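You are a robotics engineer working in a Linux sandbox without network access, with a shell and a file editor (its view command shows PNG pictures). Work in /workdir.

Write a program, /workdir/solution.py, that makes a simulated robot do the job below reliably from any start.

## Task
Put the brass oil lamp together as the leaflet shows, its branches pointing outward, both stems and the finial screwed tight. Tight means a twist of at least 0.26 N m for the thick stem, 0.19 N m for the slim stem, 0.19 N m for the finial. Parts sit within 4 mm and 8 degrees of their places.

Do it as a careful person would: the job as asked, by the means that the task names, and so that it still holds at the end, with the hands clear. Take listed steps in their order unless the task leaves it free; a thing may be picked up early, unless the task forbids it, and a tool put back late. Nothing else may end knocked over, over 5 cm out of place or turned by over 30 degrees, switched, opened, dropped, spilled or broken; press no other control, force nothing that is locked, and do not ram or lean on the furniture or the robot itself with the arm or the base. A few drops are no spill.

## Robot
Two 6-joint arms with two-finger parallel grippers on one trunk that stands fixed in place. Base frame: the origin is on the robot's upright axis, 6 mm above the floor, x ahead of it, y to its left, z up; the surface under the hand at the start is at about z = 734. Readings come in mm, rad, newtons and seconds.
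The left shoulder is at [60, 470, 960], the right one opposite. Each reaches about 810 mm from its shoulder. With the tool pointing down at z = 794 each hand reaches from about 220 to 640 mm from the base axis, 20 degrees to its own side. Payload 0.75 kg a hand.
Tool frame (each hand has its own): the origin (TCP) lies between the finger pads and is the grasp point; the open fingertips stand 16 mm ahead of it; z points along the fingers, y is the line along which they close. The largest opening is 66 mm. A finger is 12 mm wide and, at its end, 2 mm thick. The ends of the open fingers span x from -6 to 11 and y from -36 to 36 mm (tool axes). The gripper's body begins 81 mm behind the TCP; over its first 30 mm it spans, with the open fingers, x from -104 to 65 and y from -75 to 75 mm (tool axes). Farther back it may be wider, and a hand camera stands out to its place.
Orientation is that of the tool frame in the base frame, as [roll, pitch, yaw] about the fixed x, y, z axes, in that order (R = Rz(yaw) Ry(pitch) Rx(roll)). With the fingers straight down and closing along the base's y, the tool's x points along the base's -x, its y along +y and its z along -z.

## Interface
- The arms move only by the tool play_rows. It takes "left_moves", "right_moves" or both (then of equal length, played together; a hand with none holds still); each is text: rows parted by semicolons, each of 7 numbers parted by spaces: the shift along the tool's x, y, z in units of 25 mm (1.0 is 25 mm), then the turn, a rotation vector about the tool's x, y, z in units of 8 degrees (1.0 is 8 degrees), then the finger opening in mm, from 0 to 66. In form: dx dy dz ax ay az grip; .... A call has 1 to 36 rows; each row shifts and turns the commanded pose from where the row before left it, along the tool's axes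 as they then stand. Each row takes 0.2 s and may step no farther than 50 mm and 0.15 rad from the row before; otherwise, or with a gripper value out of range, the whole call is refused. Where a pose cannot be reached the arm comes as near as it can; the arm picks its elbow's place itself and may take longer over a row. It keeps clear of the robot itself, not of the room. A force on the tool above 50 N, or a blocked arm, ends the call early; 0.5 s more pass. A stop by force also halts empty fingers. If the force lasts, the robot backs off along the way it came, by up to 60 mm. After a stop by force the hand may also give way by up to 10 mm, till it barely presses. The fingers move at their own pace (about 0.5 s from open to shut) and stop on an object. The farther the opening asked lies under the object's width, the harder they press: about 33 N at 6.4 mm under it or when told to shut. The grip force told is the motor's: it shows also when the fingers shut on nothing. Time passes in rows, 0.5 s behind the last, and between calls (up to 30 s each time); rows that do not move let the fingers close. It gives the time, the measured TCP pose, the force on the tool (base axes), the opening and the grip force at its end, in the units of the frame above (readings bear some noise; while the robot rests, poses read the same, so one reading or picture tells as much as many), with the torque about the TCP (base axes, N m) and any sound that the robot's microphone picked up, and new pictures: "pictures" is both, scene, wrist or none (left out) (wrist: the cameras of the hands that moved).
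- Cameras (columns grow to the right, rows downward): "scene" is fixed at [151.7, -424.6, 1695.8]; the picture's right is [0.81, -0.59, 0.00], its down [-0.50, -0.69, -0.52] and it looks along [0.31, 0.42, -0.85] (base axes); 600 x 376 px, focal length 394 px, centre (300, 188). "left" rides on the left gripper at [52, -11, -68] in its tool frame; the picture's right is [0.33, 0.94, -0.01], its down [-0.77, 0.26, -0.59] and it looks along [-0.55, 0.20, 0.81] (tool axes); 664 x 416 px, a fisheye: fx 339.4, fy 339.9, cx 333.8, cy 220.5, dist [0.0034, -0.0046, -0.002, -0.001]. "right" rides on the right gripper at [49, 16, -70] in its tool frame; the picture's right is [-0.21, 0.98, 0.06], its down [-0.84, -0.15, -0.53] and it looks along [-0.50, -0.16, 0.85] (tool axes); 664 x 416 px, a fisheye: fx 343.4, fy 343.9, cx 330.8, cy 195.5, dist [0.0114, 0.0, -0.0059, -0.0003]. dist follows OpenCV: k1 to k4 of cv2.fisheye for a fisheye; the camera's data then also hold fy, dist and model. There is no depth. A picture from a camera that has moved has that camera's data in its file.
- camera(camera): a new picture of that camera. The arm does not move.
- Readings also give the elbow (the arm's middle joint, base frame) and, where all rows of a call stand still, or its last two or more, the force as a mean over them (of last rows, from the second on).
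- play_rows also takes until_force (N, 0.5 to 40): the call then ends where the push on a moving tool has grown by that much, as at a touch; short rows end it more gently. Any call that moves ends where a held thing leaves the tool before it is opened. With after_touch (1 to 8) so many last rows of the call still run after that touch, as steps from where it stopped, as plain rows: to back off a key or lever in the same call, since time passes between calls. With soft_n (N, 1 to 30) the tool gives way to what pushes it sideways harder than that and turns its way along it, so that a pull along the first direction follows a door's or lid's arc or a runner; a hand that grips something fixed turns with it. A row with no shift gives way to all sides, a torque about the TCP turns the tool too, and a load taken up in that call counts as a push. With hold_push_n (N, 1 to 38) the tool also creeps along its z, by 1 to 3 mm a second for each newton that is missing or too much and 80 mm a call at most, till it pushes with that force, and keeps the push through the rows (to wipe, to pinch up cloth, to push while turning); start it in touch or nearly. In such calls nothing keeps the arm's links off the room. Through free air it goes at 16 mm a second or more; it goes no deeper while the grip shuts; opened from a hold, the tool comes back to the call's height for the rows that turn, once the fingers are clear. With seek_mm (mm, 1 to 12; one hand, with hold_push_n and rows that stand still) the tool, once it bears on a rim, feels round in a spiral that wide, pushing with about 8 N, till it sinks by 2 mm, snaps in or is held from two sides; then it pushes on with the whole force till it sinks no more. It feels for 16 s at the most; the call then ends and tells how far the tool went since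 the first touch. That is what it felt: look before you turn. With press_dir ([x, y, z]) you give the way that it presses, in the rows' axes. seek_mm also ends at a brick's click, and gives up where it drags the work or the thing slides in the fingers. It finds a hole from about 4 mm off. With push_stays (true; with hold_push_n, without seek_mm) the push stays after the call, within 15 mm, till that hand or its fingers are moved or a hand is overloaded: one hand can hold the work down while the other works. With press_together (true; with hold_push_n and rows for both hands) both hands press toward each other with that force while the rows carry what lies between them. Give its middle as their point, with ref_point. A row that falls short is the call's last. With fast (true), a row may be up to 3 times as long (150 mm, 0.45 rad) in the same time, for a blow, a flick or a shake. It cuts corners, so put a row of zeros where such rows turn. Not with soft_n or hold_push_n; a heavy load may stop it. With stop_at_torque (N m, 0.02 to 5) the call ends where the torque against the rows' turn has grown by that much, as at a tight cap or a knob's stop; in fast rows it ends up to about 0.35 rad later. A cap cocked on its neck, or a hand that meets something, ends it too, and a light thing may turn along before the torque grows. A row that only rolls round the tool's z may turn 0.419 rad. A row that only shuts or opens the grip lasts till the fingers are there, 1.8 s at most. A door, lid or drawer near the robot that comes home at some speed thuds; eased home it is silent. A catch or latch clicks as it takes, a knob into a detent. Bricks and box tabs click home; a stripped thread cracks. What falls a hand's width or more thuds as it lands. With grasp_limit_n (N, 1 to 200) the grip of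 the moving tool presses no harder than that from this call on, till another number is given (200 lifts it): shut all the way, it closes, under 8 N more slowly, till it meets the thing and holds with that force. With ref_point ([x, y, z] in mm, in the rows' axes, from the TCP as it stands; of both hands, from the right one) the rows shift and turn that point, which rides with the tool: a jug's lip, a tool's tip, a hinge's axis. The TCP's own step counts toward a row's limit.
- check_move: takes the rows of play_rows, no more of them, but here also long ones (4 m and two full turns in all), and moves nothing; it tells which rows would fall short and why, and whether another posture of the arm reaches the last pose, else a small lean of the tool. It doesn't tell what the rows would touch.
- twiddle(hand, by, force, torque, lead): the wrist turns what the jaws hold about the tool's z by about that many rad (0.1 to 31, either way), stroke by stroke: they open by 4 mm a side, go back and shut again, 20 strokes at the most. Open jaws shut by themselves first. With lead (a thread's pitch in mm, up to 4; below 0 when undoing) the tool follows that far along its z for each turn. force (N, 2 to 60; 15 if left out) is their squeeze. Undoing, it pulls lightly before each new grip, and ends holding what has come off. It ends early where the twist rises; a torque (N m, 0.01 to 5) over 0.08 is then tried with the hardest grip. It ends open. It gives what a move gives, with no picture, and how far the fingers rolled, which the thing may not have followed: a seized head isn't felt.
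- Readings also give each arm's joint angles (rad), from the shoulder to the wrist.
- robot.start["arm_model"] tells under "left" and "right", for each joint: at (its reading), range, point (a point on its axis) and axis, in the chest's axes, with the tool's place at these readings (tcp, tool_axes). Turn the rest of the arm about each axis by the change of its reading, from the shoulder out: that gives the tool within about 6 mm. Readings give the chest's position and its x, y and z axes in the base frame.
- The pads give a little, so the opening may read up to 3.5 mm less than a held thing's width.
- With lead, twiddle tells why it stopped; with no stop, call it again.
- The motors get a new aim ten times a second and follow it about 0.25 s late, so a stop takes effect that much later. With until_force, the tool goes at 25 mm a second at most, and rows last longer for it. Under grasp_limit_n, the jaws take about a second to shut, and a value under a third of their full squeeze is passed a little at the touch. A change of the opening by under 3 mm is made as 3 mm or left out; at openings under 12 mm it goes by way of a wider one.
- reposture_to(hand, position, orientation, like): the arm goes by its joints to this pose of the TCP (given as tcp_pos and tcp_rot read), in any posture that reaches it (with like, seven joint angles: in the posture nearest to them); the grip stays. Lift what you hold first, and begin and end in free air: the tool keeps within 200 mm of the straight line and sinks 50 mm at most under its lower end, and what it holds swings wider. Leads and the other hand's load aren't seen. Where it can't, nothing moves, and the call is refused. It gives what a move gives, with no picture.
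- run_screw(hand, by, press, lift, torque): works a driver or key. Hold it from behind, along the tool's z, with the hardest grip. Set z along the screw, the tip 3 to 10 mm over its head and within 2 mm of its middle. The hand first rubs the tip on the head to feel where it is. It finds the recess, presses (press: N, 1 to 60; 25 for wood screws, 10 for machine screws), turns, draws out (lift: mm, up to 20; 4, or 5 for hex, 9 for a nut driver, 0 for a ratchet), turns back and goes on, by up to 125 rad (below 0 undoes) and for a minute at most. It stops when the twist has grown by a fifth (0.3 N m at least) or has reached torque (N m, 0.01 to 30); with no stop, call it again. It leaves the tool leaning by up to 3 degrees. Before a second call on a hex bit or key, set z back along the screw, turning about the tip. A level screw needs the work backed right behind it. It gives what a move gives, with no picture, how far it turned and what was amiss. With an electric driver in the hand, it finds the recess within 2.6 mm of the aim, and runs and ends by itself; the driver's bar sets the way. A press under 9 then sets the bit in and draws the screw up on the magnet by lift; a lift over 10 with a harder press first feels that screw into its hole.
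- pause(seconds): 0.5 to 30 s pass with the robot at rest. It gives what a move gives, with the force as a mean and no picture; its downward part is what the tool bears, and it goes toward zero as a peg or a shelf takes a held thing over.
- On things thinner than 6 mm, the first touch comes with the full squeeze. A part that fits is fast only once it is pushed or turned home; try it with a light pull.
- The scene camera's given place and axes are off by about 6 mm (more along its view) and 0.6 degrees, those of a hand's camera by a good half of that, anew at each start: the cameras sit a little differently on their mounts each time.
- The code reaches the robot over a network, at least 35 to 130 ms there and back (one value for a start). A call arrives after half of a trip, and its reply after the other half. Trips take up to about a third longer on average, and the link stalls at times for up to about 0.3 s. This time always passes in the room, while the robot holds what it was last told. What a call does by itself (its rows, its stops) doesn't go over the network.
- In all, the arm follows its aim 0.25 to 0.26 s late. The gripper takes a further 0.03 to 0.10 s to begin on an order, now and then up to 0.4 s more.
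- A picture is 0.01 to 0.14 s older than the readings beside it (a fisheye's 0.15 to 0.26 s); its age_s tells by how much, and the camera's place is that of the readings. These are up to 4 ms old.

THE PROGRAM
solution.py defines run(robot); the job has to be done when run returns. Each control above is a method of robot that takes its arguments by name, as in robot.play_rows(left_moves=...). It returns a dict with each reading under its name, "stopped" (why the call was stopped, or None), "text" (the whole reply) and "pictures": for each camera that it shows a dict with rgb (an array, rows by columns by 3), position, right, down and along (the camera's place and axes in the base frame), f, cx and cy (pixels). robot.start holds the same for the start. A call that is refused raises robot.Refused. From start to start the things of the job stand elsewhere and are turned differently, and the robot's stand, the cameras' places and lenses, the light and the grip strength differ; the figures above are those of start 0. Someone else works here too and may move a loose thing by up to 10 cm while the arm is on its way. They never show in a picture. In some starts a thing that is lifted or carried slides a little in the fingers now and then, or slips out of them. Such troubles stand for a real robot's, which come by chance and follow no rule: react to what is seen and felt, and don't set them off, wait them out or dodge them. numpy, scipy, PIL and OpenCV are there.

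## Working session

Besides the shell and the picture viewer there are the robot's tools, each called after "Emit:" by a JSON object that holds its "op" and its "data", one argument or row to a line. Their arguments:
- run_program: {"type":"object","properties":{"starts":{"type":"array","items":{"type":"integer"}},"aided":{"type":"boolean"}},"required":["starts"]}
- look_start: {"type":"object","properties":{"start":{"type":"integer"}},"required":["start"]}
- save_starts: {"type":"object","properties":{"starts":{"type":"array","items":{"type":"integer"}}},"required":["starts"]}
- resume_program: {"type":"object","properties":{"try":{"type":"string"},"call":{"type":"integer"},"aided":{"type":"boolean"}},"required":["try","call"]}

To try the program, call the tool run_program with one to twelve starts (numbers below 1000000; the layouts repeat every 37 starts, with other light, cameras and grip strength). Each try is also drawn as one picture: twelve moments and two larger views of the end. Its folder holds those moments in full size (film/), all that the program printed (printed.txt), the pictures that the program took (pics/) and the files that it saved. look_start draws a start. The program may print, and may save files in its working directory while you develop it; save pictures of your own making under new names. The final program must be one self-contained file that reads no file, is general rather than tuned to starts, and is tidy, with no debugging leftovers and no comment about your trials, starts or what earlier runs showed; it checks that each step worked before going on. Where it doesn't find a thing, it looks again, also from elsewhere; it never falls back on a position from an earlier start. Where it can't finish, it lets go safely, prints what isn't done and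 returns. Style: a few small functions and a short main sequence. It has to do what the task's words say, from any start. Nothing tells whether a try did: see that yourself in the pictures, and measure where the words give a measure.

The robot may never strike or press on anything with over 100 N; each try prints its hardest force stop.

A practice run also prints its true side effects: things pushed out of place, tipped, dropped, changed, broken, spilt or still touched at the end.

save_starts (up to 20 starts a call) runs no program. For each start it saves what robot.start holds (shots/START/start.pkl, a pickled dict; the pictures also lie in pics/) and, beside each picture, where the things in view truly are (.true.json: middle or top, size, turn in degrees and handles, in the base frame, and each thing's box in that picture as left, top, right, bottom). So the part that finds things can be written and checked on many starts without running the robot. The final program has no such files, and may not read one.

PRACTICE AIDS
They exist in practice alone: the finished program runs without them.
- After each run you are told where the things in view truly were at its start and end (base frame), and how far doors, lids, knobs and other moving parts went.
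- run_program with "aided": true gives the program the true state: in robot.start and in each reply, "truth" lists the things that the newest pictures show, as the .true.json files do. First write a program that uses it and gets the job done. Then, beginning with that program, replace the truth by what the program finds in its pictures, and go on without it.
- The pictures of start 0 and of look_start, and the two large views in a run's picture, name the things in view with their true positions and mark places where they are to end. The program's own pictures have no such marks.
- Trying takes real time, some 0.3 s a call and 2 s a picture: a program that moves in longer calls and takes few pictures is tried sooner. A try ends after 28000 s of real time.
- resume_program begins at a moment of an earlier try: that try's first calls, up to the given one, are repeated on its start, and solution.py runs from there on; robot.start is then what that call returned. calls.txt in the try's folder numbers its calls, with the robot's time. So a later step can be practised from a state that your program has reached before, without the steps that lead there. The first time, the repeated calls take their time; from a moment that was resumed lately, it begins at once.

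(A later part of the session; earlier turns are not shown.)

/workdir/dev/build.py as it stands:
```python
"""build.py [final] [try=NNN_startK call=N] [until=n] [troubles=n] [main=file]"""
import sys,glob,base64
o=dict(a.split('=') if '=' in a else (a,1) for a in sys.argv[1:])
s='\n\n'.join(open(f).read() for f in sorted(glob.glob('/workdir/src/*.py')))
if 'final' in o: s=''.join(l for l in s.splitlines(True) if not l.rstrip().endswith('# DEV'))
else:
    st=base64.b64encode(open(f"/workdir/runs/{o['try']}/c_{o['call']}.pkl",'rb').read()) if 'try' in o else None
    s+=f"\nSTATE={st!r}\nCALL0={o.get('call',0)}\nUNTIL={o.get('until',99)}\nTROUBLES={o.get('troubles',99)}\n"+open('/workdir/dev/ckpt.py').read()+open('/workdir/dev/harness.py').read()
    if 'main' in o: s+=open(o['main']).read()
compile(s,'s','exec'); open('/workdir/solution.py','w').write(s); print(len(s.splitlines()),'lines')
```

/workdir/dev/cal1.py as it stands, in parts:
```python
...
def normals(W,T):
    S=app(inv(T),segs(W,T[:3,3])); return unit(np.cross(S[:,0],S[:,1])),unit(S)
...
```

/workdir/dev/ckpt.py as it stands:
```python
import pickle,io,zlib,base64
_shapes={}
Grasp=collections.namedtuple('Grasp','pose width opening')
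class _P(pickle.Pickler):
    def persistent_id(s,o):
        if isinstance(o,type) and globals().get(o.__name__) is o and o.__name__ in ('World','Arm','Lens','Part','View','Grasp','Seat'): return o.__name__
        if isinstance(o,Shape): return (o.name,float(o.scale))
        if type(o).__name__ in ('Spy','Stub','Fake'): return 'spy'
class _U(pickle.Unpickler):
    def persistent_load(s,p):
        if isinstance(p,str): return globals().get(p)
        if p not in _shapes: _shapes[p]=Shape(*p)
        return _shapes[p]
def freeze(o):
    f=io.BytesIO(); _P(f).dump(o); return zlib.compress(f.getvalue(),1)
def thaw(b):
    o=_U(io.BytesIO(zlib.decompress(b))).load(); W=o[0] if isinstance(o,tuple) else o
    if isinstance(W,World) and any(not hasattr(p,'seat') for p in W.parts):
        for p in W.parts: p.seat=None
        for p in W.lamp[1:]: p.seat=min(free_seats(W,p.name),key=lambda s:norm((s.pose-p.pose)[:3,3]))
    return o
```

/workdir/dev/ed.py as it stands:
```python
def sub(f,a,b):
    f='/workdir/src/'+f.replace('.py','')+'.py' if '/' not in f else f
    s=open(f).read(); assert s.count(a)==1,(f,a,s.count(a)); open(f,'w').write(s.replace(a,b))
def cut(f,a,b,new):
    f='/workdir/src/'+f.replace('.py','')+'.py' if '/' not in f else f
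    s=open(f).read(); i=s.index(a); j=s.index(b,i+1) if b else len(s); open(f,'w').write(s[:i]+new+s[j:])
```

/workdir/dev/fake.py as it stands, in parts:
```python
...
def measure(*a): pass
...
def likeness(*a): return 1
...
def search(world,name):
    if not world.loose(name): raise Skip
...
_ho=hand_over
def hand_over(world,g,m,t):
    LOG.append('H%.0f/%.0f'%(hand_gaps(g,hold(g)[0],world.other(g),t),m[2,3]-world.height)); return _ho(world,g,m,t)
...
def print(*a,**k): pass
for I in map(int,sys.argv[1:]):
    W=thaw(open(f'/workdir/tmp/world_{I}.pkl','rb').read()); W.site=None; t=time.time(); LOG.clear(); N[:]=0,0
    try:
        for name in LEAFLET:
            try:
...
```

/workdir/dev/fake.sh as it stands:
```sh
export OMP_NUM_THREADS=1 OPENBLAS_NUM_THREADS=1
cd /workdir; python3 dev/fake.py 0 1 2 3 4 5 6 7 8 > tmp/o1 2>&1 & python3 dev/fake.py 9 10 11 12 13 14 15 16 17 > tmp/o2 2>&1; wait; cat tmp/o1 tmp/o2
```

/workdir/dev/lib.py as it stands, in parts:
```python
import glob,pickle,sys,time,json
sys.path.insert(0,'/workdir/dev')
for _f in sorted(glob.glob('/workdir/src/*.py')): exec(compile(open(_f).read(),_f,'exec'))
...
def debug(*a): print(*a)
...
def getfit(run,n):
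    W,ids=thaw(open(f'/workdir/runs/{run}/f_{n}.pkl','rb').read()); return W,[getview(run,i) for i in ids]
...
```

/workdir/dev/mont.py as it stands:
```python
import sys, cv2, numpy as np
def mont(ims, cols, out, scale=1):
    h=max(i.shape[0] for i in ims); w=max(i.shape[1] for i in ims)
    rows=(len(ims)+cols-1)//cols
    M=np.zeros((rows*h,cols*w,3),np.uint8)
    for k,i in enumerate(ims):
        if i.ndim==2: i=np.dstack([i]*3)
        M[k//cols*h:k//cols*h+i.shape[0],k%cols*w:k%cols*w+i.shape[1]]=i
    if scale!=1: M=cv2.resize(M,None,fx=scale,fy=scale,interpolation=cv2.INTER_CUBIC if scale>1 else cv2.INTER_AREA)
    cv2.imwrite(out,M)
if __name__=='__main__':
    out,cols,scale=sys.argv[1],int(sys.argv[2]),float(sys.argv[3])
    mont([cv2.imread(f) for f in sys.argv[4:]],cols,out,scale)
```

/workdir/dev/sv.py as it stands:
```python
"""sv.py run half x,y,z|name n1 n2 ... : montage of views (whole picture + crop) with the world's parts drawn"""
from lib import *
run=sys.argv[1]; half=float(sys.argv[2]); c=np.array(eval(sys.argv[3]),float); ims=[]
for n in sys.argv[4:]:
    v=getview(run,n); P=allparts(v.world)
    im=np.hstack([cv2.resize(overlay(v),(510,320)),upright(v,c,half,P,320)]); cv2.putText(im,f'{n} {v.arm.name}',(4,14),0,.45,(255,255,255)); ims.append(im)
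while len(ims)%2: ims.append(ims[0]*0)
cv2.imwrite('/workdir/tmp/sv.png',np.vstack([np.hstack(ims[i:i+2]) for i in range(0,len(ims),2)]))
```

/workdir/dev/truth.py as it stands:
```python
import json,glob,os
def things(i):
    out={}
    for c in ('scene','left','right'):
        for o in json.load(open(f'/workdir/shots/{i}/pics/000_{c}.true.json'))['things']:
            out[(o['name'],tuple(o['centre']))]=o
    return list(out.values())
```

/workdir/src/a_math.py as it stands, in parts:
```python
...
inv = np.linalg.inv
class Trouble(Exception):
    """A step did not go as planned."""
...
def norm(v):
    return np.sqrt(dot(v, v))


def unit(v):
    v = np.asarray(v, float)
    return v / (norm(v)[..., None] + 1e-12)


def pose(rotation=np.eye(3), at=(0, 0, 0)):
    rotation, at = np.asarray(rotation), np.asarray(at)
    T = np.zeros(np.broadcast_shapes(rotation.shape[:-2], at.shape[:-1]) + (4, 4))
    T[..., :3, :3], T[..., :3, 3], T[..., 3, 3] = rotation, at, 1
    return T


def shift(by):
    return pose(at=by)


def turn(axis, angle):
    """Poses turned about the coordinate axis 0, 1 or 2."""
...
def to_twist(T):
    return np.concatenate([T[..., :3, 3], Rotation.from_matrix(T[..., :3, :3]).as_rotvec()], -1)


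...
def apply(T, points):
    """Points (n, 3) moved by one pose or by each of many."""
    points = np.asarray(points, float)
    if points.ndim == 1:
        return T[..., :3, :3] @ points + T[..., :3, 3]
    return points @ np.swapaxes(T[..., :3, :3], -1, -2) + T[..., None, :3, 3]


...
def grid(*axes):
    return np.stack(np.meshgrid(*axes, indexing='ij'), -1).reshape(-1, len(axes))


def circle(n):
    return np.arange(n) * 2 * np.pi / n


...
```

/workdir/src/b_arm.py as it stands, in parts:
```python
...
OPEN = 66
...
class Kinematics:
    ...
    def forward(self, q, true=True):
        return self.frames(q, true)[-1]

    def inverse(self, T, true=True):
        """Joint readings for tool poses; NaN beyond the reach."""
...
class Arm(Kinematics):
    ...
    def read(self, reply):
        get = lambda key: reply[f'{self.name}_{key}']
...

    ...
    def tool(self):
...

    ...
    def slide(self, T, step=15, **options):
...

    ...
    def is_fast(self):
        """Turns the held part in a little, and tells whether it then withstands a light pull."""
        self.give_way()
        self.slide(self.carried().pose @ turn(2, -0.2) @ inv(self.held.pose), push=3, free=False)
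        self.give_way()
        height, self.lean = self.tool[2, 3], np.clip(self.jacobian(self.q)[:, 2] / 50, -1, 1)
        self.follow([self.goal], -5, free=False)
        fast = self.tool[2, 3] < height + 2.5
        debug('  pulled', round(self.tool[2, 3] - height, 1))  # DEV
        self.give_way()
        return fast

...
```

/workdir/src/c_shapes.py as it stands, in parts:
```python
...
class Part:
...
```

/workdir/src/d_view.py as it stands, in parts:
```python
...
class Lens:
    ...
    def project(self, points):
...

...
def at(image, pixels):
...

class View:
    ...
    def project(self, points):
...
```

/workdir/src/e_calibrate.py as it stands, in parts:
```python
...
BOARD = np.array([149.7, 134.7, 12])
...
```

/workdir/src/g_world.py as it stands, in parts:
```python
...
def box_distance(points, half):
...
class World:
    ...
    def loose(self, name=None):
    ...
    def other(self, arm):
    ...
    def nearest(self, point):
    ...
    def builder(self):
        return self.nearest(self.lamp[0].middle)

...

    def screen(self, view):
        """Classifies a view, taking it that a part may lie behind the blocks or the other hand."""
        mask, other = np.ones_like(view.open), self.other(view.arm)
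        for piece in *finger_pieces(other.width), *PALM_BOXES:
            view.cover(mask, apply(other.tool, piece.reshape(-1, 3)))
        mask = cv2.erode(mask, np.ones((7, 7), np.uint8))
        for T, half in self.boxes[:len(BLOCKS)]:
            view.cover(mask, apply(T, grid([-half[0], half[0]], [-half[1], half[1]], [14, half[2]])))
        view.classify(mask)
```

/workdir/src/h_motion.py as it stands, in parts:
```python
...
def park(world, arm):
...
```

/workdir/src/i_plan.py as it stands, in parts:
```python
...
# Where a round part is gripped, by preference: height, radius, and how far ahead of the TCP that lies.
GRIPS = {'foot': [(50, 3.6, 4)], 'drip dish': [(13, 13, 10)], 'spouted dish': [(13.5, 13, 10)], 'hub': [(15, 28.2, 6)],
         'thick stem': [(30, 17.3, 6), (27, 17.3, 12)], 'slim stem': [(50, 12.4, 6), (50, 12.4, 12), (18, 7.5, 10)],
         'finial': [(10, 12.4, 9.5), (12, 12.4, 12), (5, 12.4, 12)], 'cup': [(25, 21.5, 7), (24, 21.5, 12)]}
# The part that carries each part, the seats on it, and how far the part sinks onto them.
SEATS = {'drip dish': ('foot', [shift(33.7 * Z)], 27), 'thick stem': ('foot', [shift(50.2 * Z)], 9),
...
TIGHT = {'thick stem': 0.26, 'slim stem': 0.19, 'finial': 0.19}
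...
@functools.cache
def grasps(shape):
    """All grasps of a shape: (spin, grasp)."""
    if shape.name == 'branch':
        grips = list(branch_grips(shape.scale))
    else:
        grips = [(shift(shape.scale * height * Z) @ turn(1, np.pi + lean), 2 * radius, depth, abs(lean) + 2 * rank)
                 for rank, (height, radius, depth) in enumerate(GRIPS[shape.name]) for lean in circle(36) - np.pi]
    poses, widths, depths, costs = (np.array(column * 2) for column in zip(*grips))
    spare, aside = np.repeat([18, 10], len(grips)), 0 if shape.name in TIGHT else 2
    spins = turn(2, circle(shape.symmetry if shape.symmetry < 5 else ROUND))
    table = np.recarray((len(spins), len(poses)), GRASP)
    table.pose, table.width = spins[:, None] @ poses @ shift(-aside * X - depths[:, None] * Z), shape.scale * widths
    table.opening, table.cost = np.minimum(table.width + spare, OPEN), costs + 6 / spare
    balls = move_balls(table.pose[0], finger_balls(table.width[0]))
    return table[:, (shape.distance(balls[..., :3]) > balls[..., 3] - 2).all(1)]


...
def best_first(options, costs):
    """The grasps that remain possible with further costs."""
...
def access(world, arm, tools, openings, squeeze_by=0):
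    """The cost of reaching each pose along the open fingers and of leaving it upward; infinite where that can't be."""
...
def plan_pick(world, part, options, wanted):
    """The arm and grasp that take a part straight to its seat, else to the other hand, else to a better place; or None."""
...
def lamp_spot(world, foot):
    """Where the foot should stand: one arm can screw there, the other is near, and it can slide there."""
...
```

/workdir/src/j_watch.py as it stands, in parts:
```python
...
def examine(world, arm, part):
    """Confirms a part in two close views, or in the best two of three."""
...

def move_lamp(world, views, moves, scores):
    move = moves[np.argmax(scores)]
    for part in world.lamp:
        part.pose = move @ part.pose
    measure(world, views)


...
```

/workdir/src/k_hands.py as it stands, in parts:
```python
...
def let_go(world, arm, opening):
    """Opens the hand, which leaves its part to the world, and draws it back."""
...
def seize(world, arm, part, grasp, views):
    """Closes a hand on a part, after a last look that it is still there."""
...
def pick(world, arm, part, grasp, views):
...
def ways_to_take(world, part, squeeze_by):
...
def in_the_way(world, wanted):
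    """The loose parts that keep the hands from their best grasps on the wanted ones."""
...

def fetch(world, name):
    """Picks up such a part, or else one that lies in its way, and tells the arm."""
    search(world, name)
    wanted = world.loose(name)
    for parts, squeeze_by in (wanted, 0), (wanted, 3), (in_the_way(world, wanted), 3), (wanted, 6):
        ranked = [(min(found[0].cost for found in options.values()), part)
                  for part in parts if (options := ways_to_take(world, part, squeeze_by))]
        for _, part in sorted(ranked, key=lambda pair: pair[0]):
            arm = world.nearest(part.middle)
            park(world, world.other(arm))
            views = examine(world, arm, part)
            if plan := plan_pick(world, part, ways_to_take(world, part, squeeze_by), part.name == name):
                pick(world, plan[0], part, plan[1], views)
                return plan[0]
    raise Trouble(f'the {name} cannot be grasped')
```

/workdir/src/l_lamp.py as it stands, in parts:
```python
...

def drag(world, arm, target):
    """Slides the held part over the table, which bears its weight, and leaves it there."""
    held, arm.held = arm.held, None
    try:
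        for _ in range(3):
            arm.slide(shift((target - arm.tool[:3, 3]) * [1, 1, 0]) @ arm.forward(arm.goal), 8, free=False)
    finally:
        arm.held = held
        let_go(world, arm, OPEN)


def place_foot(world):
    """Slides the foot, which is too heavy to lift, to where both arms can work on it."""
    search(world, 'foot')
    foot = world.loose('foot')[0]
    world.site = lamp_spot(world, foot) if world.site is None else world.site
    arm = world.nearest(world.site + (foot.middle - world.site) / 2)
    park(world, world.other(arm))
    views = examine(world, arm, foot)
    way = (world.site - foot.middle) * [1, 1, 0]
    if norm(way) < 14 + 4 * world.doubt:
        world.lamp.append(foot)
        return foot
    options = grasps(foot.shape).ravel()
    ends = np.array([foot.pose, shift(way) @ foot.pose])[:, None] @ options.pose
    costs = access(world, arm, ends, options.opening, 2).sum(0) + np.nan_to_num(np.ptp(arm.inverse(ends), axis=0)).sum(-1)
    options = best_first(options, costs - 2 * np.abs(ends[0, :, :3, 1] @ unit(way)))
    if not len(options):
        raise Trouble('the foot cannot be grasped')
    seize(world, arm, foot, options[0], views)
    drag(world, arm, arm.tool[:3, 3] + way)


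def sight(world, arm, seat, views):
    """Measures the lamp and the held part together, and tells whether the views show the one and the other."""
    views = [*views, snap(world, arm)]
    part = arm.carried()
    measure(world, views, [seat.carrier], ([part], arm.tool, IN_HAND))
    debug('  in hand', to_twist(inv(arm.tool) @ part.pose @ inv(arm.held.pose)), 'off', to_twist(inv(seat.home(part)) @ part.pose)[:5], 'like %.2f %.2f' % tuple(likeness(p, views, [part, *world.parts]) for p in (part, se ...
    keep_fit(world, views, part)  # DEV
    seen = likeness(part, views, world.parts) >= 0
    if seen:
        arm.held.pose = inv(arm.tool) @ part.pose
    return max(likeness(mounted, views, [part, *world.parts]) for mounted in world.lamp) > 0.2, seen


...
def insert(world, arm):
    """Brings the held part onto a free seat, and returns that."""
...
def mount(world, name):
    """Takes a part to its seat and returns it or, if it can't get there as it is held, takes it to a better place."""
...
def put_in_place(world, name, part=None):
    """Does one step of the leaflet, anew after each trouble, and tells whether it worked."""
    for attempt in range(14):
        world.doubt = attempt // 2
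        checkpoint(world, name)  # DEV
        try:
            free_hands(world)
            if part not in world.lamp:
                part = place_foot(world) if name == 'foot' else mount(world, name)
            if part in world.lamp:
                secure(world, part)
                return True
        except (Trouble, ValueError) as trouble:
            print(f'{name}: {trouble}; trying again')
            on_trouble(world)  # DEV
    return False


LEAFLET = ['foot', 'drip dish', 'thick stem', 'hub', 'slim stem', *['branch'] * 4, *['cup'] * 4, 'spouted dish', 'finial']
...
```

View /workdir/tmp/x.png

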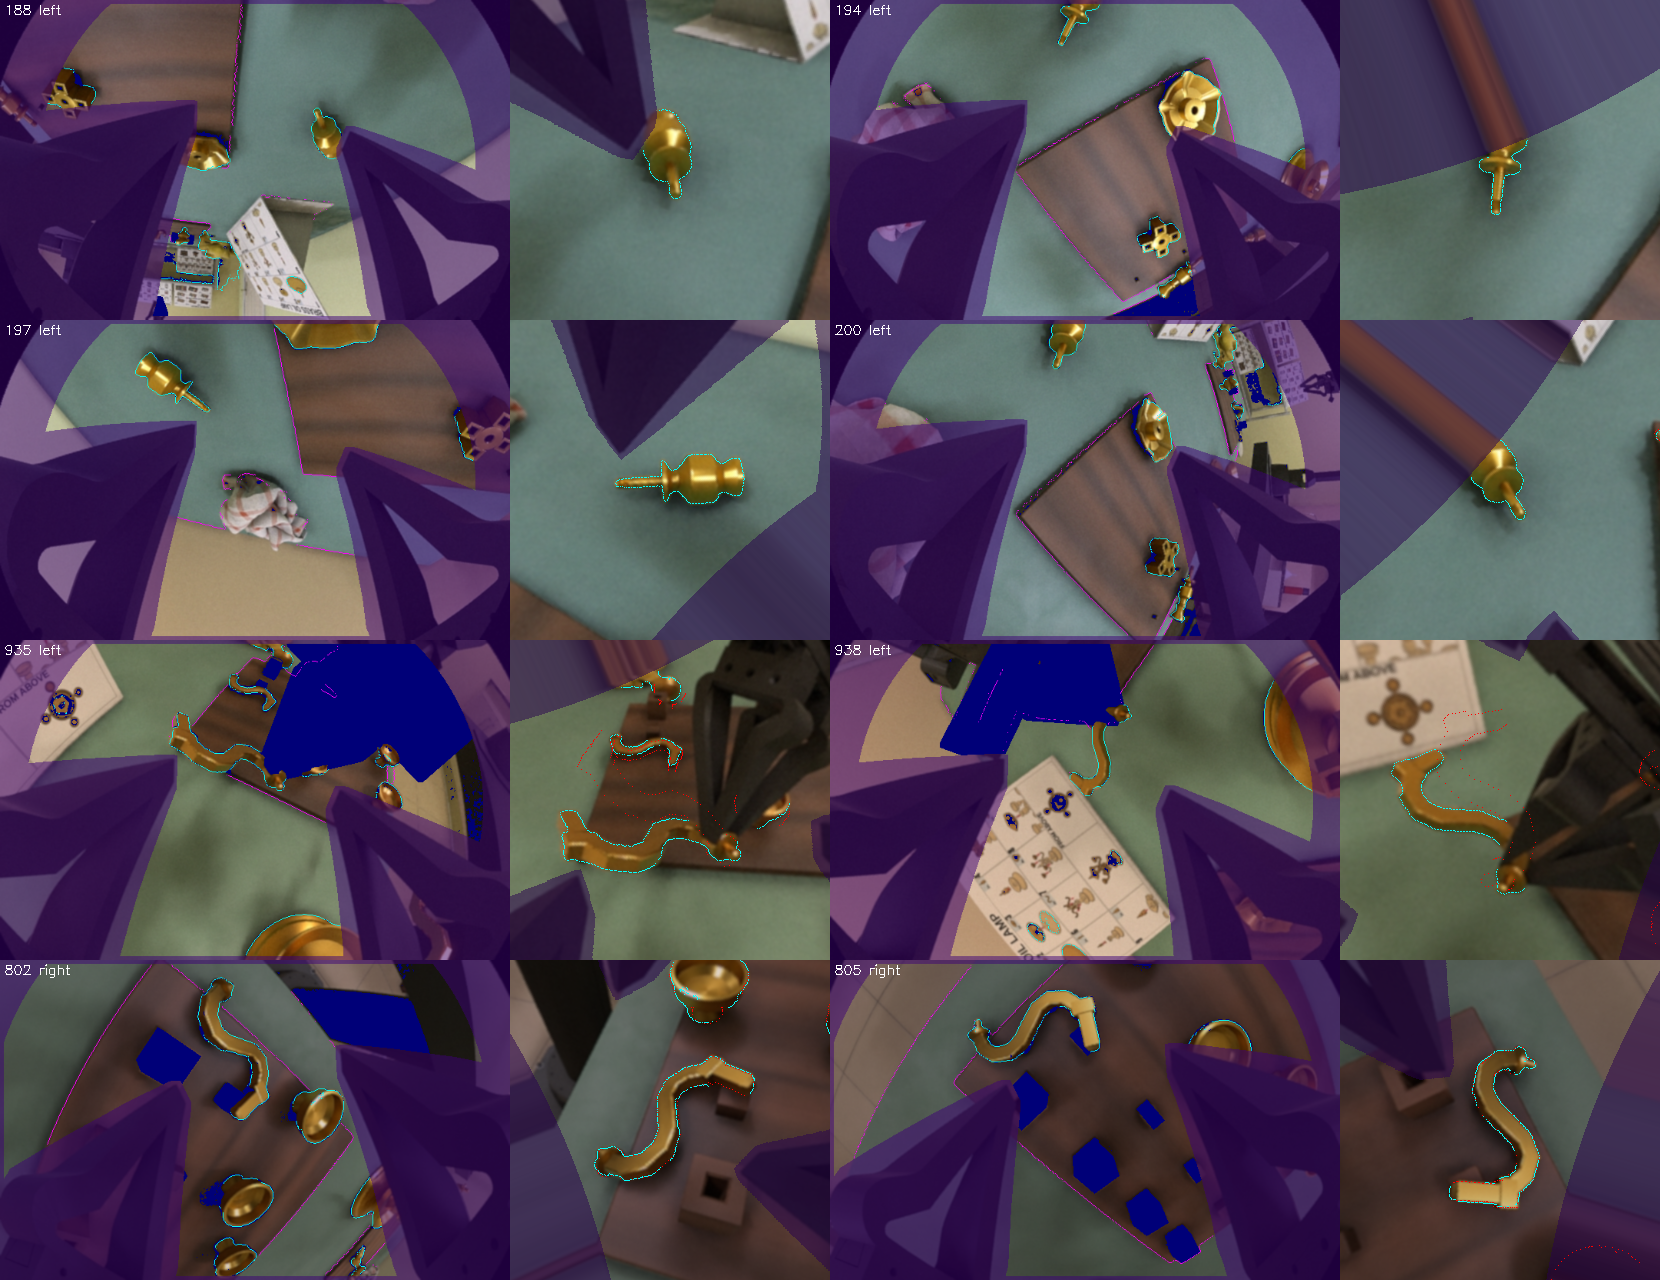

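```bash
cd /workdir && grep -n 'DEV' src/l_lamp.py | cut -c1-110 && grep -n 'builder' src/*.py | cut -c1-150 && cd dev && python3 sv.py 033_start14 80 553,-259,756 917 921 && sed -n '141,195p' ../src/c_shapes.py
```

```text
42:    debug('  in hand', to_twist(inv(arm.tool) @ part.pose @ inv(arm.held.pose)), 'off', to_twist(inv(seat.h
43:    keep_fit(world, views, part)  # DEV
71:        debug('  sunk', (arm.tool - home)[:3, 3], 'lean %.0f' % np.degrees(np.arccos(-0.9999 * home[2, 2]))
76:                debug('  wiggled', (arm.tool - home)[:3, 3])  # DEV
100:    seat.name in TIGHT and debug('  free air', arm.is_fast())  # DEV
121:        debug('  inspect', part.name, off, round(score, 2), 'lamp', world.lamp[0].pose[:3, 3])  # DEV
122:        keep_fit(world, views)  # DEV
148:        debug('  tighten', push, round(torques[-1], 2), round(idle, 2))  # DEV
164:                debug('  stroke', np.array(torques[-len(places):]))  # DEV
167:        debug('  stroke', np.array(torques[-len(places):]), np.mean(places, 0), np.ptp(places, axis=0), ar
191:        debug('  turned', round(angle, 2), np.arctan2(*((hub.middle - arm.shoulder) @ hub.pose[:3, :2])[::
247:        checkpoint(world, name)  # DEV
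257:            on_trouble(world)  # DEV
src/g_world.py:76:    def builder(self):
src/i_plan.py:122:    away = -apply(inv(hubs), world.builder.shoulder)
src/i_plan.py:182:    if giver is world.builder and shape.name != 'branch':
src/i_plan.py:187:    back = seatable(world, giver, shape, table[0])[:giver is world.builder]
src/i_plan.py:221:    own, builder = (norm((spots - either.shoulder)[:, :2]) for either in (arm, world.builder))
src/i_plan.py:222:    awkward = np.maximum(np.abs(builder - 420) - 110, 0) + np.maximum(own - 620, 0)
src/i_plan.py:235:                stranded = (rests[..., 2, 2] > 0.9) * (part.name == 'branch') * (norm((spot - world.builder.shoulder)[:2]) > 590)
src/l_lamp.py:113:    arm, seat, views = world.builder, part.seat, []
src/l_lamp.py:132:    arm, table = world.builder, grasps(part.shape)
src/l_lamp.py:182:    arm, hub, stem = world.builder, *world.lamp[3:]
class Part:
    def __init__(self, shape, T):
        self.shape, self.name, self.pose, self.seat = shape, shape.name, T, None

    @property
    def middle(self):
        return apply(self.pose, self.shape.middle)

    def distance(self, points):
        return self.shape.distance(apply(inv(self.pose), points))

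    def passing(self, eyes, rays):
        """How near each ray comes to the part."""
        eyes, rays = np.broadcast_arrays(eyes, rays)
        gaps = norm(np.cross(self.middle - eyes, rays)) - self.shape.radius
        near = gaps < 6
        if near.any():
            gaps[near] = self.shape.graze(apply(inv(self.pose), eyes[near]), rays[near] @ self.pose[:3, :3])[0]
        return gaps
    def __repr__(self): return f'<{self.name} {self.middle.round(1)} tilt {np.degrees(np.arccos(np.clip(self.pose[2, 2], -1, 1))):.1f}>'  # DEV


# The hand as balls (x, y, z, radius) in the tool frame; a finger's y counts from its pad.
FINGER = np.array([(x, inner + r, z, r) for z, inner, r, xs in (
    (15, 0, 1, (-2, 2.5, 7)), (12, 0, 1.8, (-3, 2.5, 8)), (8, 0, 2.7, (-3, 2.5, 8)), (3, 0, 3.8, (-3.5, 2.5, 8.5)),
    (-4, 0, 5.3, (-4.5, 2.5, 9)), (-12, 0.5, 7, (-5.5, 9.5)), (-22, 1, 9, (-7, 11)), (-34, 2, 11, (-10, 13)),
    (-46, 2, 13, (-13, 15)), (-63, 5, 13, (-9, 9))) for x in xs])
FINGER_SECTIONS = (((-3, 8), (0, 2), 16), ((-25, 27), (2, 27), -44), ((-25, 27), (3, 27), -56), ((-19, 19), (6, 27), -75))
PALM = np.array([(0, y, -88, 21) for y in range(-60, 61, 20)] + [
    (-12, 0, -112, 30), (-84, 0, -116, 30), (-52, 0, -122, 20), (0, 0, -155, 42), (0, 0, -200, 42)])
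PALM_BOXES = grid([-20, 20], [-76, 76], [-73, -98]), grid([-110, 68], [-30, 30], [-70, -220])


def finger_balls(width):
    one = FINGER + np.multiply.outer(width, [[0, 0.5, 0, 0]])
    return np.concatenate([one, one * [1, -1, 1, 1]], -2)


def finger_pieces(width):
    """The fingers as tapered boxes: (piece, end, corner, xyz)."""
    rings = np.array([[[(x, side * (width / 2 + y), z) for x in xs for y in ys] for xs, ys, z in FINGER_SECTIONS] for side in (-1, 1)])
    return np.stack([rings[:, :-1], rings[:, 1:]], 2).reshape(-1, 2, 4, 3)


def ball_distance(points, balls):
    """The distance from points to the nearest of some balls, where that is small."""
    gaps = np.full(points.shape[:-1], 200.0)
    near = ((points > balls[:, :3].min(0) - 130) & (points < balls[:, :3].max(0) + 130)).all(-1)
    gaps[near] = (cdist(points[near], balls[:, :3]) - balls[:, 3]).min(1)
    return gaps


def move_balls(T, balls):
    centres = apply(T, balls[..., :3])
    return np.concatenate([centres, np.broadcast_to(balls[..., 3:], centres.shape[:-1] + (1,))], -1)
```

View /workdir/tmp/sv.png

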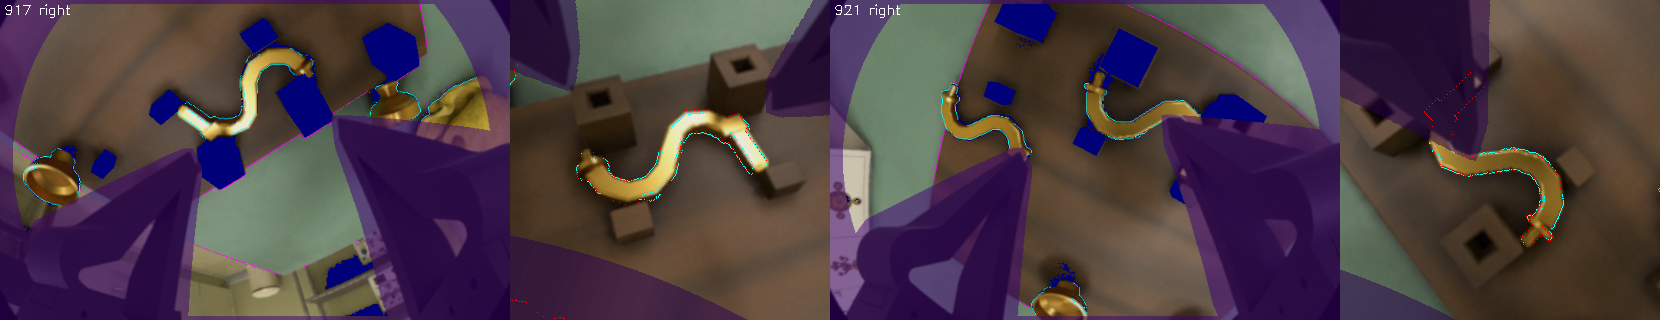

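```bash
cd /workdir && cat dev/ed.py && cat > tmp/e.py <<'E'
import sys; sys.path.insert(0,'/workdir/dev'); from ed import *
sub('l_lamp',"""    seat.name in TIGHT and debug('  free air', arm.is_fast())  # DEV
""","")
sub('b_arm',"height + 2.5","height + 1.2")
sub('g_world',"return self.nearest(self.lamp[0].middle)","return self.nearest(self.site)")
sub('g_world','''    def screen(self, view):''','''    def teeters(self, part):
        """Whether a part that can roll lies on a board's very edge."""
        centres = apply(inv(self.boards) @ part.pose, part.shape.body.mean(0))
        return part.name in TIGHT and np.abs(box_distance(centres[:, :2], self.scale * BOARD[:2])).min() < 7

    def screen(self, view):''')
sub('i_plan',"""GRIPS = {'foot': [(50, 3.6, 4)], 'drip dish'""","""GRIPS = {'drip dish'""")
sub('i_plan',"""# The part that carries each part""","""STUDS = {'foot': [(50, 3.6, 4)], 'thick stem': [(76, 3.6, 12)], 'slim stem': [(87, 3.6, 12)]}
# The part that carries each part""")
sub('i_plan','''def grasps(shape):''','''def grasps(shape, by_stud=False):''')
sub('i_plan','''                 for rank, (height, radius, depth) in enumerate(GRIPS[shape.name]) for lean in circle(36) - np.pi]''',
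'''                 for rank, (height, radius, depth) in enumerate((STUDS if by_stud else GRIPS)[shape.name])
                 for lean in circle(36) - np.pi]''')
cut('l_lamp','def drag(','def sight(','''def place_foot(world):
    """Slides the foot, which is too heavy to lift, to where both arms can work on it, and returns it once it is there."""
    world.lamp.clear()
    search(world, 'foot')
    foot = world.loose('foot')[0]
    world.site = lamp_spot(world, foot) if world.site is None else world.site
    arm = world.nearest((world.site + foot.middle) / 2)
    park(world, world.other(arm))
    views = examine(world, arm, foot)
    way = (world.site - foot.middle) * [1, 1, 0]
    if norm(way) > 14 + 4 * world.doubt:
        return drag(world, arm, foot, way, views)
    world.lamp.append(foot)
    return foot


''')
sub('k_hands','''def hand_over(''','''def drag(world, arm, part, way, views):
    """Slides a part by its stud over the table, which bears its weight."""
    options = grasps(part.shape, by_stud=True).ravel()
    ends = np.array([part.pose, shift(way) @ part.pose])[:, None] @ options.pose
    costs = access(world, arm, ends, options.opening, 3).sum(0) + np.nan_to_num(np.ptp(arm.inverse(ends), axis=0)).sum(-1)
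    options = best_first(options, costs - 2 * np.abs(ends[0, :, :3, 1] @ unit(way)))
    if not len(options):
        raise Trouble(f'the {part.name} cannot be grasped')
    seize(world, arm, part, options[0], views)
    target, held, arm.held = arm.tool[:3, 3] + way, arm.held, None
    try:
        for _ in range(3):
            arm.slide(shift((target - arm.tool[:3, 3]) * [1, 1, 0]) @ arm.forward(arm.goal), 8, free=False)
    finally:
        arm.held = held
        let_go(world, arm, arm.grasp.opening)


def hand_over(''')
cut('k_hands','def fetch(',None,'''def fetch(world, name):
    """Picks up a part that is about to roll away, else such a part, else one that lies in its way, and tells the arm."""
    search(world, name)
    wanted, teetering = world.loose(name), filter(world.teeters, world.loose())
    for parts, squeeze_by in (teetering, 0), (wanted, 0), (wanted, 3), (in_the_way(world, wanted), 3), (wanted, 6):
        ranked = [(min(found[0].cost for found in options.values()), part)
                  for part in parts if (options := ways_to_take(world, part, squeeze_by))]
        for _, part in sorted(ranked, key=lambda pair: pair[0]):
            arm = world.nearest(part.middle)
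            park(world, world.other(arm))
            views = examine(world, arm, part)
            if plan := plan_pick(world, part, ways_to_take(world, part, squeeze_by), part.name == name):
                pick(world, plan[0], part, plan[1], views)
                return plan[0]
    part = wanted[world.doubt % len(wanted)]
    arm = world.nearest(part.middle)
    views = examine(world, arm, part)
    if name in STUDS:
        drag(world, arm, part, 40 * unit((arm.shoulder - part.middle) * [1, 1, 0]), views)
    raise Trouble(f'the {name} could not be picked up where it lay')
''')
sub('l_lamp','''                part = place_foot(world) if name == 'foot' else mount(world, name)
            if part in world.lamp:''','''                on_site = len(world.lamp) > 1 or any(norm((foot.middle - world.site)[:2]) < 45 for foot in world.lamp)
                part = mount(world, name) if on_site else place_foot(world)
            if part in world.lamp and part.name == name:''')
cut('j_watch','def move_lamp(',None,'''def lamp_likeness(world, views, move):
    lamp = [Part(part.shape, move @ part.pose) for part in world.lamp]
    return np.mean([likeness(part, views, lamp) for part in lamp])


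def move_lamp(world, views, move):
    for part in world.lamp:
        part.pose = move @ part.pose
    measure(world, views)


def try_lamp(world, views, T):
    """Fits the lamp from a pose of its foot, turning it too, and tells how well it then agrees with the views, and its pose."""
    foot = world.lamp[0]
    move_lamp(world, views, T @ inv(foot.pose))
    turns = foot.pose @ turn(2, sorted(np.linspace(-0.8, 0.8, 17), key=abs)[:17 if len(world.lamp) > 3 else 1]) @ inv(foot.pose)
    move_lamp(world, views, max(turns, key=lambda move: lamp_likeness(world, views, move)))
    return lamp_likeness(world, views, pose()), foot.pose


def spot_lamp(world, views):
    """Shifts and turns the lamp to where the views show it."""
    foot = world.lamp[0]
    points = np.vstack([apply(part.pose, part.shape.skin[:60] - part.shape.normals[:60]) for part in world.lamp[:5]])
    steps = grid(*[np.arange(-112, 113, 4)] * 2, [0])
    marks = np.array([at(view.marks, view.project(steps[:, None] + points)) for view in views])
    step = steps[np.argmax(np.minimum(marks, 3 * marks).mean((0, 2)) - norm(steps) / 1000)]
    tries = [try_lamp(world, views, T) for T in [foot.pose] * int(norm(step) > 5) + [shift(step) @ foot.pose]]
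    len(tries) > 1 and debug('  spot', step, [round(score, 2) for score, _ in tries])  # DEV
    if tries[-1][0] < max(tries[0][0], 0.2):
        move_lamp(world, views, tries[0][1] @ inv(foot.pose))
''')
E
python3 tmp/e.py && grep -n '^BOARD' src/*.py && sed -n '90,110p' dev/lib.py && sed -n '1,104p' src/a_math.py | grep -A6 'def turn'
```

```text
def sub(f,a,b):
    f='/workdir/src/'+f.replace('.py','')+'.py' if '/' not in f else f
    s=open(f).read(); assert s.count(a)==1,(f,a,s.count(a)); open(f,'w').write(s.replace(a,b))
def cut(f,a,b,new):
    f='/workdir/src/'+f.replace('.py','')+'.py' if '/' not in f else f
    s=open(f).read(); i=s.index(a); j=s.index(b,i+1) if b else len(s); open(f,'w').write(s[:i]+new+s[j:])
src/e_calibrate.py:3:BOARD = np.array([149.7, 134.7, 12])
src/e_calibrate.py:4:BOARD_CORNERS = BOARD * [(1, 1, 0), (-1, 1, 0), (-1, -1, 0), (1, -1, 0)]
    for v in V: W.screen(v)
    return W,V
def getview(run,n,W=None):
    w,d,truth=thaw(open(f'/workdir/runs/{run}/v_{n}.pkl','rb').read()); v=View.__new__(View); v.__dict__.update(d); v.place(); w.screen(v); v.world,v.truth=w,truth; return v
def getfit(run,n):
    W,ids=thaw(open(f'/workdir/runs/{run}/f_{n}.pkl','rb').read()); return W,[getview(run,i) for i in ids]
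def allparts(W): return W.parts+[W.fitted] if getattr(W,'fitted',None) else W.parts+[Part(a.held.shape,a.tool@a.held.pose) for a in W.arms if a.held]
def ids(run,kind): return sorted(int(f.split('_')[-1][:-4]) for f in glob.glob(f'/workdir/runs/{run}/{kind}_[0-9]*.pkl'))
def upright(v,centre,half,parts=(),size=400,marks=True):
    """Rectified crop looking at centre, z up, half = mm at the centre's distance."""
    C=frame(v.eye,centre-v.eye,-Z+.01*X); f=size/2*norm(centre-v.eye)/half
    vv,uu=np.indices((size,size)); P=apply(C,np.dstack([uu-size/2,vv-size/2,uu*0+f]).reshape(-1,3)); u=v.project(P)
    im=np.ascontiguousarray(at(v.rgb,u).reshape(size,size,3)[...,::-1]); h=(at(v.open,u)==0).reshape(size,size); im[h]=im[h]//2+np.uint8([40,0,20])
    def dots(P,col):
        p=apply(inv(C),P); p=p[p[:,2]>0]; p=(p[:,:2]/p[:,2:]*f+size/2).round().astype(int); p=p[((p>=0)&(p<size)).all(1)]; im[p[:,1],p[:,0]]=col
    if marks: dots(apply(v.pose,v.brass_rim[0]*100),(255,255,0))
    for p in parts:
        S=apply(p.pose,p.shape.skin); dots(S[p.passing(v.eye,unit(S-v.eye))>-.15],(0,0,255))
    return im
def turn(axis, angle):
    """Poses turned about the coordinate axis 0, 1 or 2."""
    T = pose(at=np.zeros(np.shape(angle) + (3,)))
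    i, j = (axis + 1) % 3, (axis + 2) % 3
    T[..., i, i] = T[..., j, j] = np.cos(angle)
    T[..., j, i], T[..., i, j] = np.sin(angle), -np.sin(angle)
    return T
```

```bash
cd /workdir && cat > tmp/e.py <<'E'
import sys; sys.path.insert(0,'/workdir/dev'); from ed import *
sub('k_hands','''        arm.held = held
        let_go(world, arm, arm.grasp.opening)''','''        arm.held = held
        let_go(world, arm, OPEN)''')
cut('j_watch','def lamp_likeness(',None,'''def move_lamp(world, views, T):
    world.lamp[0].pose = T
    measure(world, views)


def try_lamp(world, views, T):
    """Fits the lamp from a pose of its foot, turning it too, and tells how well it then agrees with the views, and its pose."""
    foot = world.lamp[0]
    move_lamp(world, views, T)
    turned = foot.pose @ turn(2, np.linspace(-0.8, 0.8, 17))
    lamps = [[Part(part.shape, T @ inv(foot.pose) @ part.pose) for part in world.lamp] for T in turned]
    scores = [sum(likeness(part, views, lamp) for part in lamp if part.shape.symmetry < 5) for lamp in lamps]
    move_lamp(world, views, turned[np.argmax(scores)])
    return np.mean([likeness(part, views, world.parts) for part in world.lamp]), foot.pose


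def spot_lamp(world, views):
    """Shifts and turns the lamp to where the views show it."""
    foot = world.lamp[0]
    points = np.vstack([apply(part.pose, part.shape.skin[:60] - part.shape.normals[:60]) for part in world.lamp[:5]])
    steps = grid(*[np.arange(-112, 113, 4)] * 2, [0])
    marks = np.array([at(view.marks, view.project(steps[:, None] + points)) for view in views])
    step = steps[np.argmax(np.minimum(marks, 3 * marks).mean((0, 2)) - norm(steps) / 1000)]
    tries = [try_lamp(world, views, T) for T in [foot.pose] * int(norm(step) > 5) + [shift(step) @ foot.pose]]
    len(tries) > 1 and debug('  spot', step, [round(score, 2) for score, _ in tries])  # DEV
    if tries[-1][0] < tries[0][0]:
        move_lamp(world, views, tries[0][1])
''')
E
python3 tmp/e.py && cd dev && cat > spot.py <<'E'
from lib import *
import re
for run in sys.argv[1:]:
    log=open(f'/workdir/runs/{run}/log.txt').read(); t=time.time(); k=0
    for n in re.findall(r'(\d+)   inspect',log):
        W1,V=getfit(run,n); W=V[-1].world; a=W.lamp[0].pose.copy(); spot_lamp(W,V); k+=1
        d=(W.lamp[0].pose-W1.lamp[0].pose)[:3,3]
        if norm(d)>1 or norm((W.lamp[0].pose-a)[:3,3])>5: print(run,n,len(W.lamp),'moved',(W.lamp[0].pose-a)[:3,3],'vs run',d)
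    print(run,k,(time.time()-t)/k)
E
export OMP_NUM_THREADS=1; python3 spot.py 033_start12 033_start14 033_start19 > ../tmp/o1 & python3 spot.py 033_start21 033_start22 033_start23 > ../tmp/o2; wait; cat ../tmp/o1 ../tmp/o2 | sed 's/np.float64//g'
```

```text
  spot [-4 -4  0] [(0.77), (0.81)]
  spot [-4  4  0] [(0.84), (0.8)]
  spot [-4 -4  0] [(0.59), (0.59)]
  spot [-52 -16   0] [(0.68), (-0.39)]
033_start12 1428 15 moved [-1.38  1.5   0.07] vs run [54.2  20.63  2.8 ]
  spot [56 20  0] [(-0.59), (-0.19)]
033_start12 1439 15 moved [54.36 18.82  2.95] vs run [-0.2  -0.01 -0.36]
033_start12 22 1.000559308312156
  spot [-4  4  0] [(0.82), (0.85)]
  spot [ 32 -32   0] [(0.66), (-0.24)]
033_start14 1351 13 moved [ 0.17 -0.66 -0.79] vs run [-22.65  23.46   0.77]
  spot [-24  24   0] [(-0.46), (-0.19)]
033_start14 1354 13 moved [-23.28  23.92   0.75] vs run [-0.05  0.04  0.12]
  spot [4 4 0] [(0.4), (0.4)]
  spot [4 4 0] [(0.58), (0.58)]
  spot [-4 -4  0] [(0.57), (0.57)]
033_start14 22 1.1783875552090732
  spot [ 8 -4  0] [(0.6), (0.61)]
  spot [ 4 -8  0] [(0.7), (0.7)]
  spot [ 8 -4  0] [(0.62), (0.62)]
033_start19 21 0.9963945547739664
033_start21 1114 13 moved [-2.14 -1.51 -0.2 ] vs run [0.08 1.03 0.49]
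  spot [ 4 -4  0] [(0.58), (0.58)]
  spot [-4 -4  0] [(0.58), (0.58)]
033_start21 21 0.9455030305044991
  spot [-4  4  0] [(0.68), (0.7)]
  spot [4 4 0] [(0.7), (0.68)]
033_start22 1655 15 moved [-0.48 -0.02 -0.34] vs run [ 0.22 -1.1  -0.11]
033_start22 21 0.9064531666891915
  spot [4 8 0] [(0.81), (0.77)]
033_start23 179 2 moved [ 0.33  6.26 -3.85] vs run [-0.1   0.29 -0.11]
  spot [-4  4  0] [(0.32), (0.32)]
033_start23 659 6 moved [0.61 0.91 0.46] vs run [-1.47 -0.52  1.21]
  spot [8 8 0] [(0.6), (0.6)]
033_start23 21 0.9664230006081718
```

```bash
cd /workdir && cat > tmp/e.py <<'E'
import sys; sys.path.insert(0,'/workdir/dev'); from ed import *
sub('j_watch','''    world.lamp[0].pose = T
    measure''','''    move = T @ inv(world.lamp[0].pose)
    for part in world.lamp:
        part.pose = move @ part.pose
    measure''')
sub('/workdir/dev/spot.py',"if norm(d)>1 or","yaw=to_twist(inv(W.lamp[:4][-1].pose)@W1.lamp[:4][-1].pose)[5]*(len(W.lamp)>3 and len(W1.lamp)>3); d=np.r_[d,yaw*50]\n        if norm(d)>1 or")
E
python3 tmp/e.py && cd dev && export OMP_NUM_THREADS=1; python3 spot.py 033_start12 033_start14 033_start19 > ../tmp/o1 & python3 spot.py 033_start21 033_start22 033_start23 > ../tmp/o2; wait; cat ../tmp/o1 ../tmp/o2 | sed 's/np.float64//g' | grep -v 'spot \[ *-\?[48] '; cd ..; sed -i 's/^cd \/workdir; python3 dev\/fake.py 0 1 2 3 4 5 6 7 8 /cd \/workdir; python3 dev\/fake.py 0 1 2 3 4 5 6 7 8 18 19 20 21 /; s/15 16 17 >/15 16 17 22 23 24 >/' dev/fake.sh; python3 dev/fake.py 20 9 > tmp/o1 2>&1 & python3 dev/fake.py 24 10 > tmp/o2 2>&1; wait; cut -c1-330 tmp/o1 tmp/o2
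```

```text
033_start12 412 4 moved [ 1.15 -1.63  0.63] vs run [ 0.11 -0.    0.04 -1.01]
033_start12 714 7 moved [-0.64 -0.77 -1.37] vs run [0.13 0.02 0.15 1.08]
  spot [-52 -16   0] [(0.68), (-0.24)]
033_start12 1428 15 moved [-1.39  1.51  0.08] vs run [54.2  20.65  2.81 31.03]
  spot [56 20  0] [(-0.48), (0.67)]
033_start12 1439 15 moved [54.88 18.79  3.28] vs run [ 0.32 -0.04 -0.03 -0.  ]
033_start12 22 1.0295794877139004
033_start14 906 7 moved [-0.  -0.5 -0.1] vs run [-0.25 -0.36  0.47  1.04]
  spot [ 32 -32   0] [(0.66), (-0.32)]
033_start14 1351 13 moved [ 0.17 -0.66 -0.79] vs run [-22.65  23.46   0.77  31.39]
  spot [-24  24   0] [(-0.22), (0.68)]
033_start14 1354 13 moved [-22.65  23.61   0.71] vs run [ 0.57 -0.27  0.08  0.25]
033_start14 22 1.1511352495713667
033_start19 21 0.9997039408910842
033_start21 744 7 moved [ 0.58 -1.69 -1.24] vs run [-0.23  0.44  0.4  -0.84]
033_start21 1114 13 moved [-2.14 -1.51 -0.2 ] vs run [0.08 1.03 0.49 0.04]
033_start21 21 0.9611120791662306
033_start22 1655 15 moved [-0.48 -0.02 -0.34] vs run [ 0.22 -1.1  -0.11  0.29]
033_start22 21 0.8815861997150239
033_start23 179 2 moved [ 0.32  6.25 -3.85] vs run [-0.11  0.29 -0.11 -0.  ]
033_start23 659 6 moved [0.61 0.91 0.46] vs run [-1.47 -0.52  1.21 -2.1 ]
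033_start23 21 0.954657032376244
20 d=[686, 503] | fo: r30 | fo: | dr: l51@47 S0(420,60) | dr: l29 I40 | th: l22@29 I70 r0@30 | hu: l40 I40 | sl: r23@47 I23 r0@50 | br: r9@16 I3 | br: r23@42 I77 | br: r20@0 H10/110 l40@25 I62 | br: r10@63 H21/110 l41@16 I90 | cu: r0 I2 | cu: r0 I2 | cu: r23 I21 | cu: r17 I59 | sp: l40 I40 | fi: l18@12 I89 r0@13 n=880 sim=1470 c
9 d=[675, 503] | fo: r30 | fo: | dr: l51@48 S0(480,60) | dr: l25 I40 | th: l52@28 I40 r0@30 | hu: l40 I40 | sl: r30@48 I30 r0@50 | br: r7@17 I1 | br: r4@17!0 I90 | br: r20@68!1 H20/110 l79@17 I90 | br: - | cu: r0 I2 | cu: r0 I2 | cu: r23 I21 | cu: r23 I21 | sp: l40 I40 | fi: l25@13!0 I80 r0@14 n=807 sim=1382 cpu=29s
24 d=[616, 502] | fo: r23 | fo: | dr: l41@47 S0(449,60) | dr: l23 I23 | th: l39@27 I50 r0@29 | hu: l30 I30 | sl: l30@46 I30 r0@49 | br: r9@16 I3 | br: r9@68 I90 | br: r3@66 H11/110 l37@16 I17 | br: r3@66!-1 S90(359,-660) | br: r40@0!1 H12/110 l32@62 I83 | cu: r0 I2 | cu: r0 I2 | cu: r23 I21 | cu: r42 I19 | sp: l30 I30 | fi: l51@
10 d=[501, 627] | fo: l23 | fo: | dr: l24@50!1 S90(569,330) | dr: l0 I0 | th: l39@27 I50 l0@29 | hu: l0 I0 | sl: l40@46 I50 l0@48 | br: r11@20 I18 | br: r7@17 S42(509,-60) | br: r17@20 S43(570,60) | br: r49@19 S42(510,-60) | br: l40@32 I74 | br: r3@67 H14/110 l50@16 I2 | br: r40@20 S42(510,-59) | br: r40@20 H13/110 l31@47 I90 | 
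```

```bash
cd /workdir && cat > tmp/e.py <<'E'
import sys; sys.path.insert(0,'/workdir/dev'); from ed import *
sub('g_world',"np.abs(box_distance(centres[:, :2], self.scale * BOARD[:2])).min() < 7","-7 < box_distance(centres[:, :2], self.scale * BOARD[:2]).min() < 1")
sub('/workdir/dev/fake.py',"W.site=None; t=","W.site=W.site if W.lamp else None; W.doubt=0; t=")
sub('/workdir/dev/fake.py',"for name in LEAFLET:","for name in LEAFLET[len(W.lamp):]:")
E
python3 tmp/e.py; cp runs/033_start24/t_207.pkl tmp/world_99.pkl; export OMP_NUM_THREADS=1; python3 dev/fake.py 99 > tmp/o1 2>&1 & python3 dev/fake.py 10 > tmp/o2 2>&1; wait; cut -c1-700 tmp/o1 tmp/o2; python3 dev/build.py troubles=9
```

```text
99 d=[604, 499] | th: l41@47 S0(480,30) | th: l41@76 TROUBLE<the thick stem could not be picked up where it lay ['fetch']> | th: l41@27 I50 r0@29 | hu: l23 I23 | sl: r23@46 I23 r0@49 | br: r9@16 I3 | br: r9@68 I90 | br: r3@66 H11/110 l37@16 I17 | br: r3@66!-1 S90(359,-660) | br: r40@0!1 H12/110 l45@62 I83 | cu: r0 I2 | cu: r0 I2 | cu: r23 I21 | cu: r42 I19 | sp: l30 I30 | fi: l51@10 I50 r0@13 n=850 sim=1396 cpu=48s
10 d=[501, 627] | fo: l23 | fo: | dr: l0 I0 | th: l39@27 I50 l0@29 | hu: l0 I0 | sl: l9@49 I111 l0@48 | br: r11@20 I18 | br: r7@17 S42(509,-60) | br: r17@20 S43(570,60) | br: r49@24 S42(509,-59) | br: r42@19 S49(509,-60) | br: l50@29 I90 | br: r3@67 H14/110 l50@16 I2 | br: l25@40 H8/110 r70@67 H38/110 l63@20 I2 | cu: r0 I2 | cu: r30 I29 | cu: r40 I40 | cu: r11 S0(449,-90) | cu: r0 H4/110 l56 I92 | sp: l0 I0 | fi: l34@10 I70 l0@13 n=1038 sim=1740 cpu=126s
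2114 lines
```

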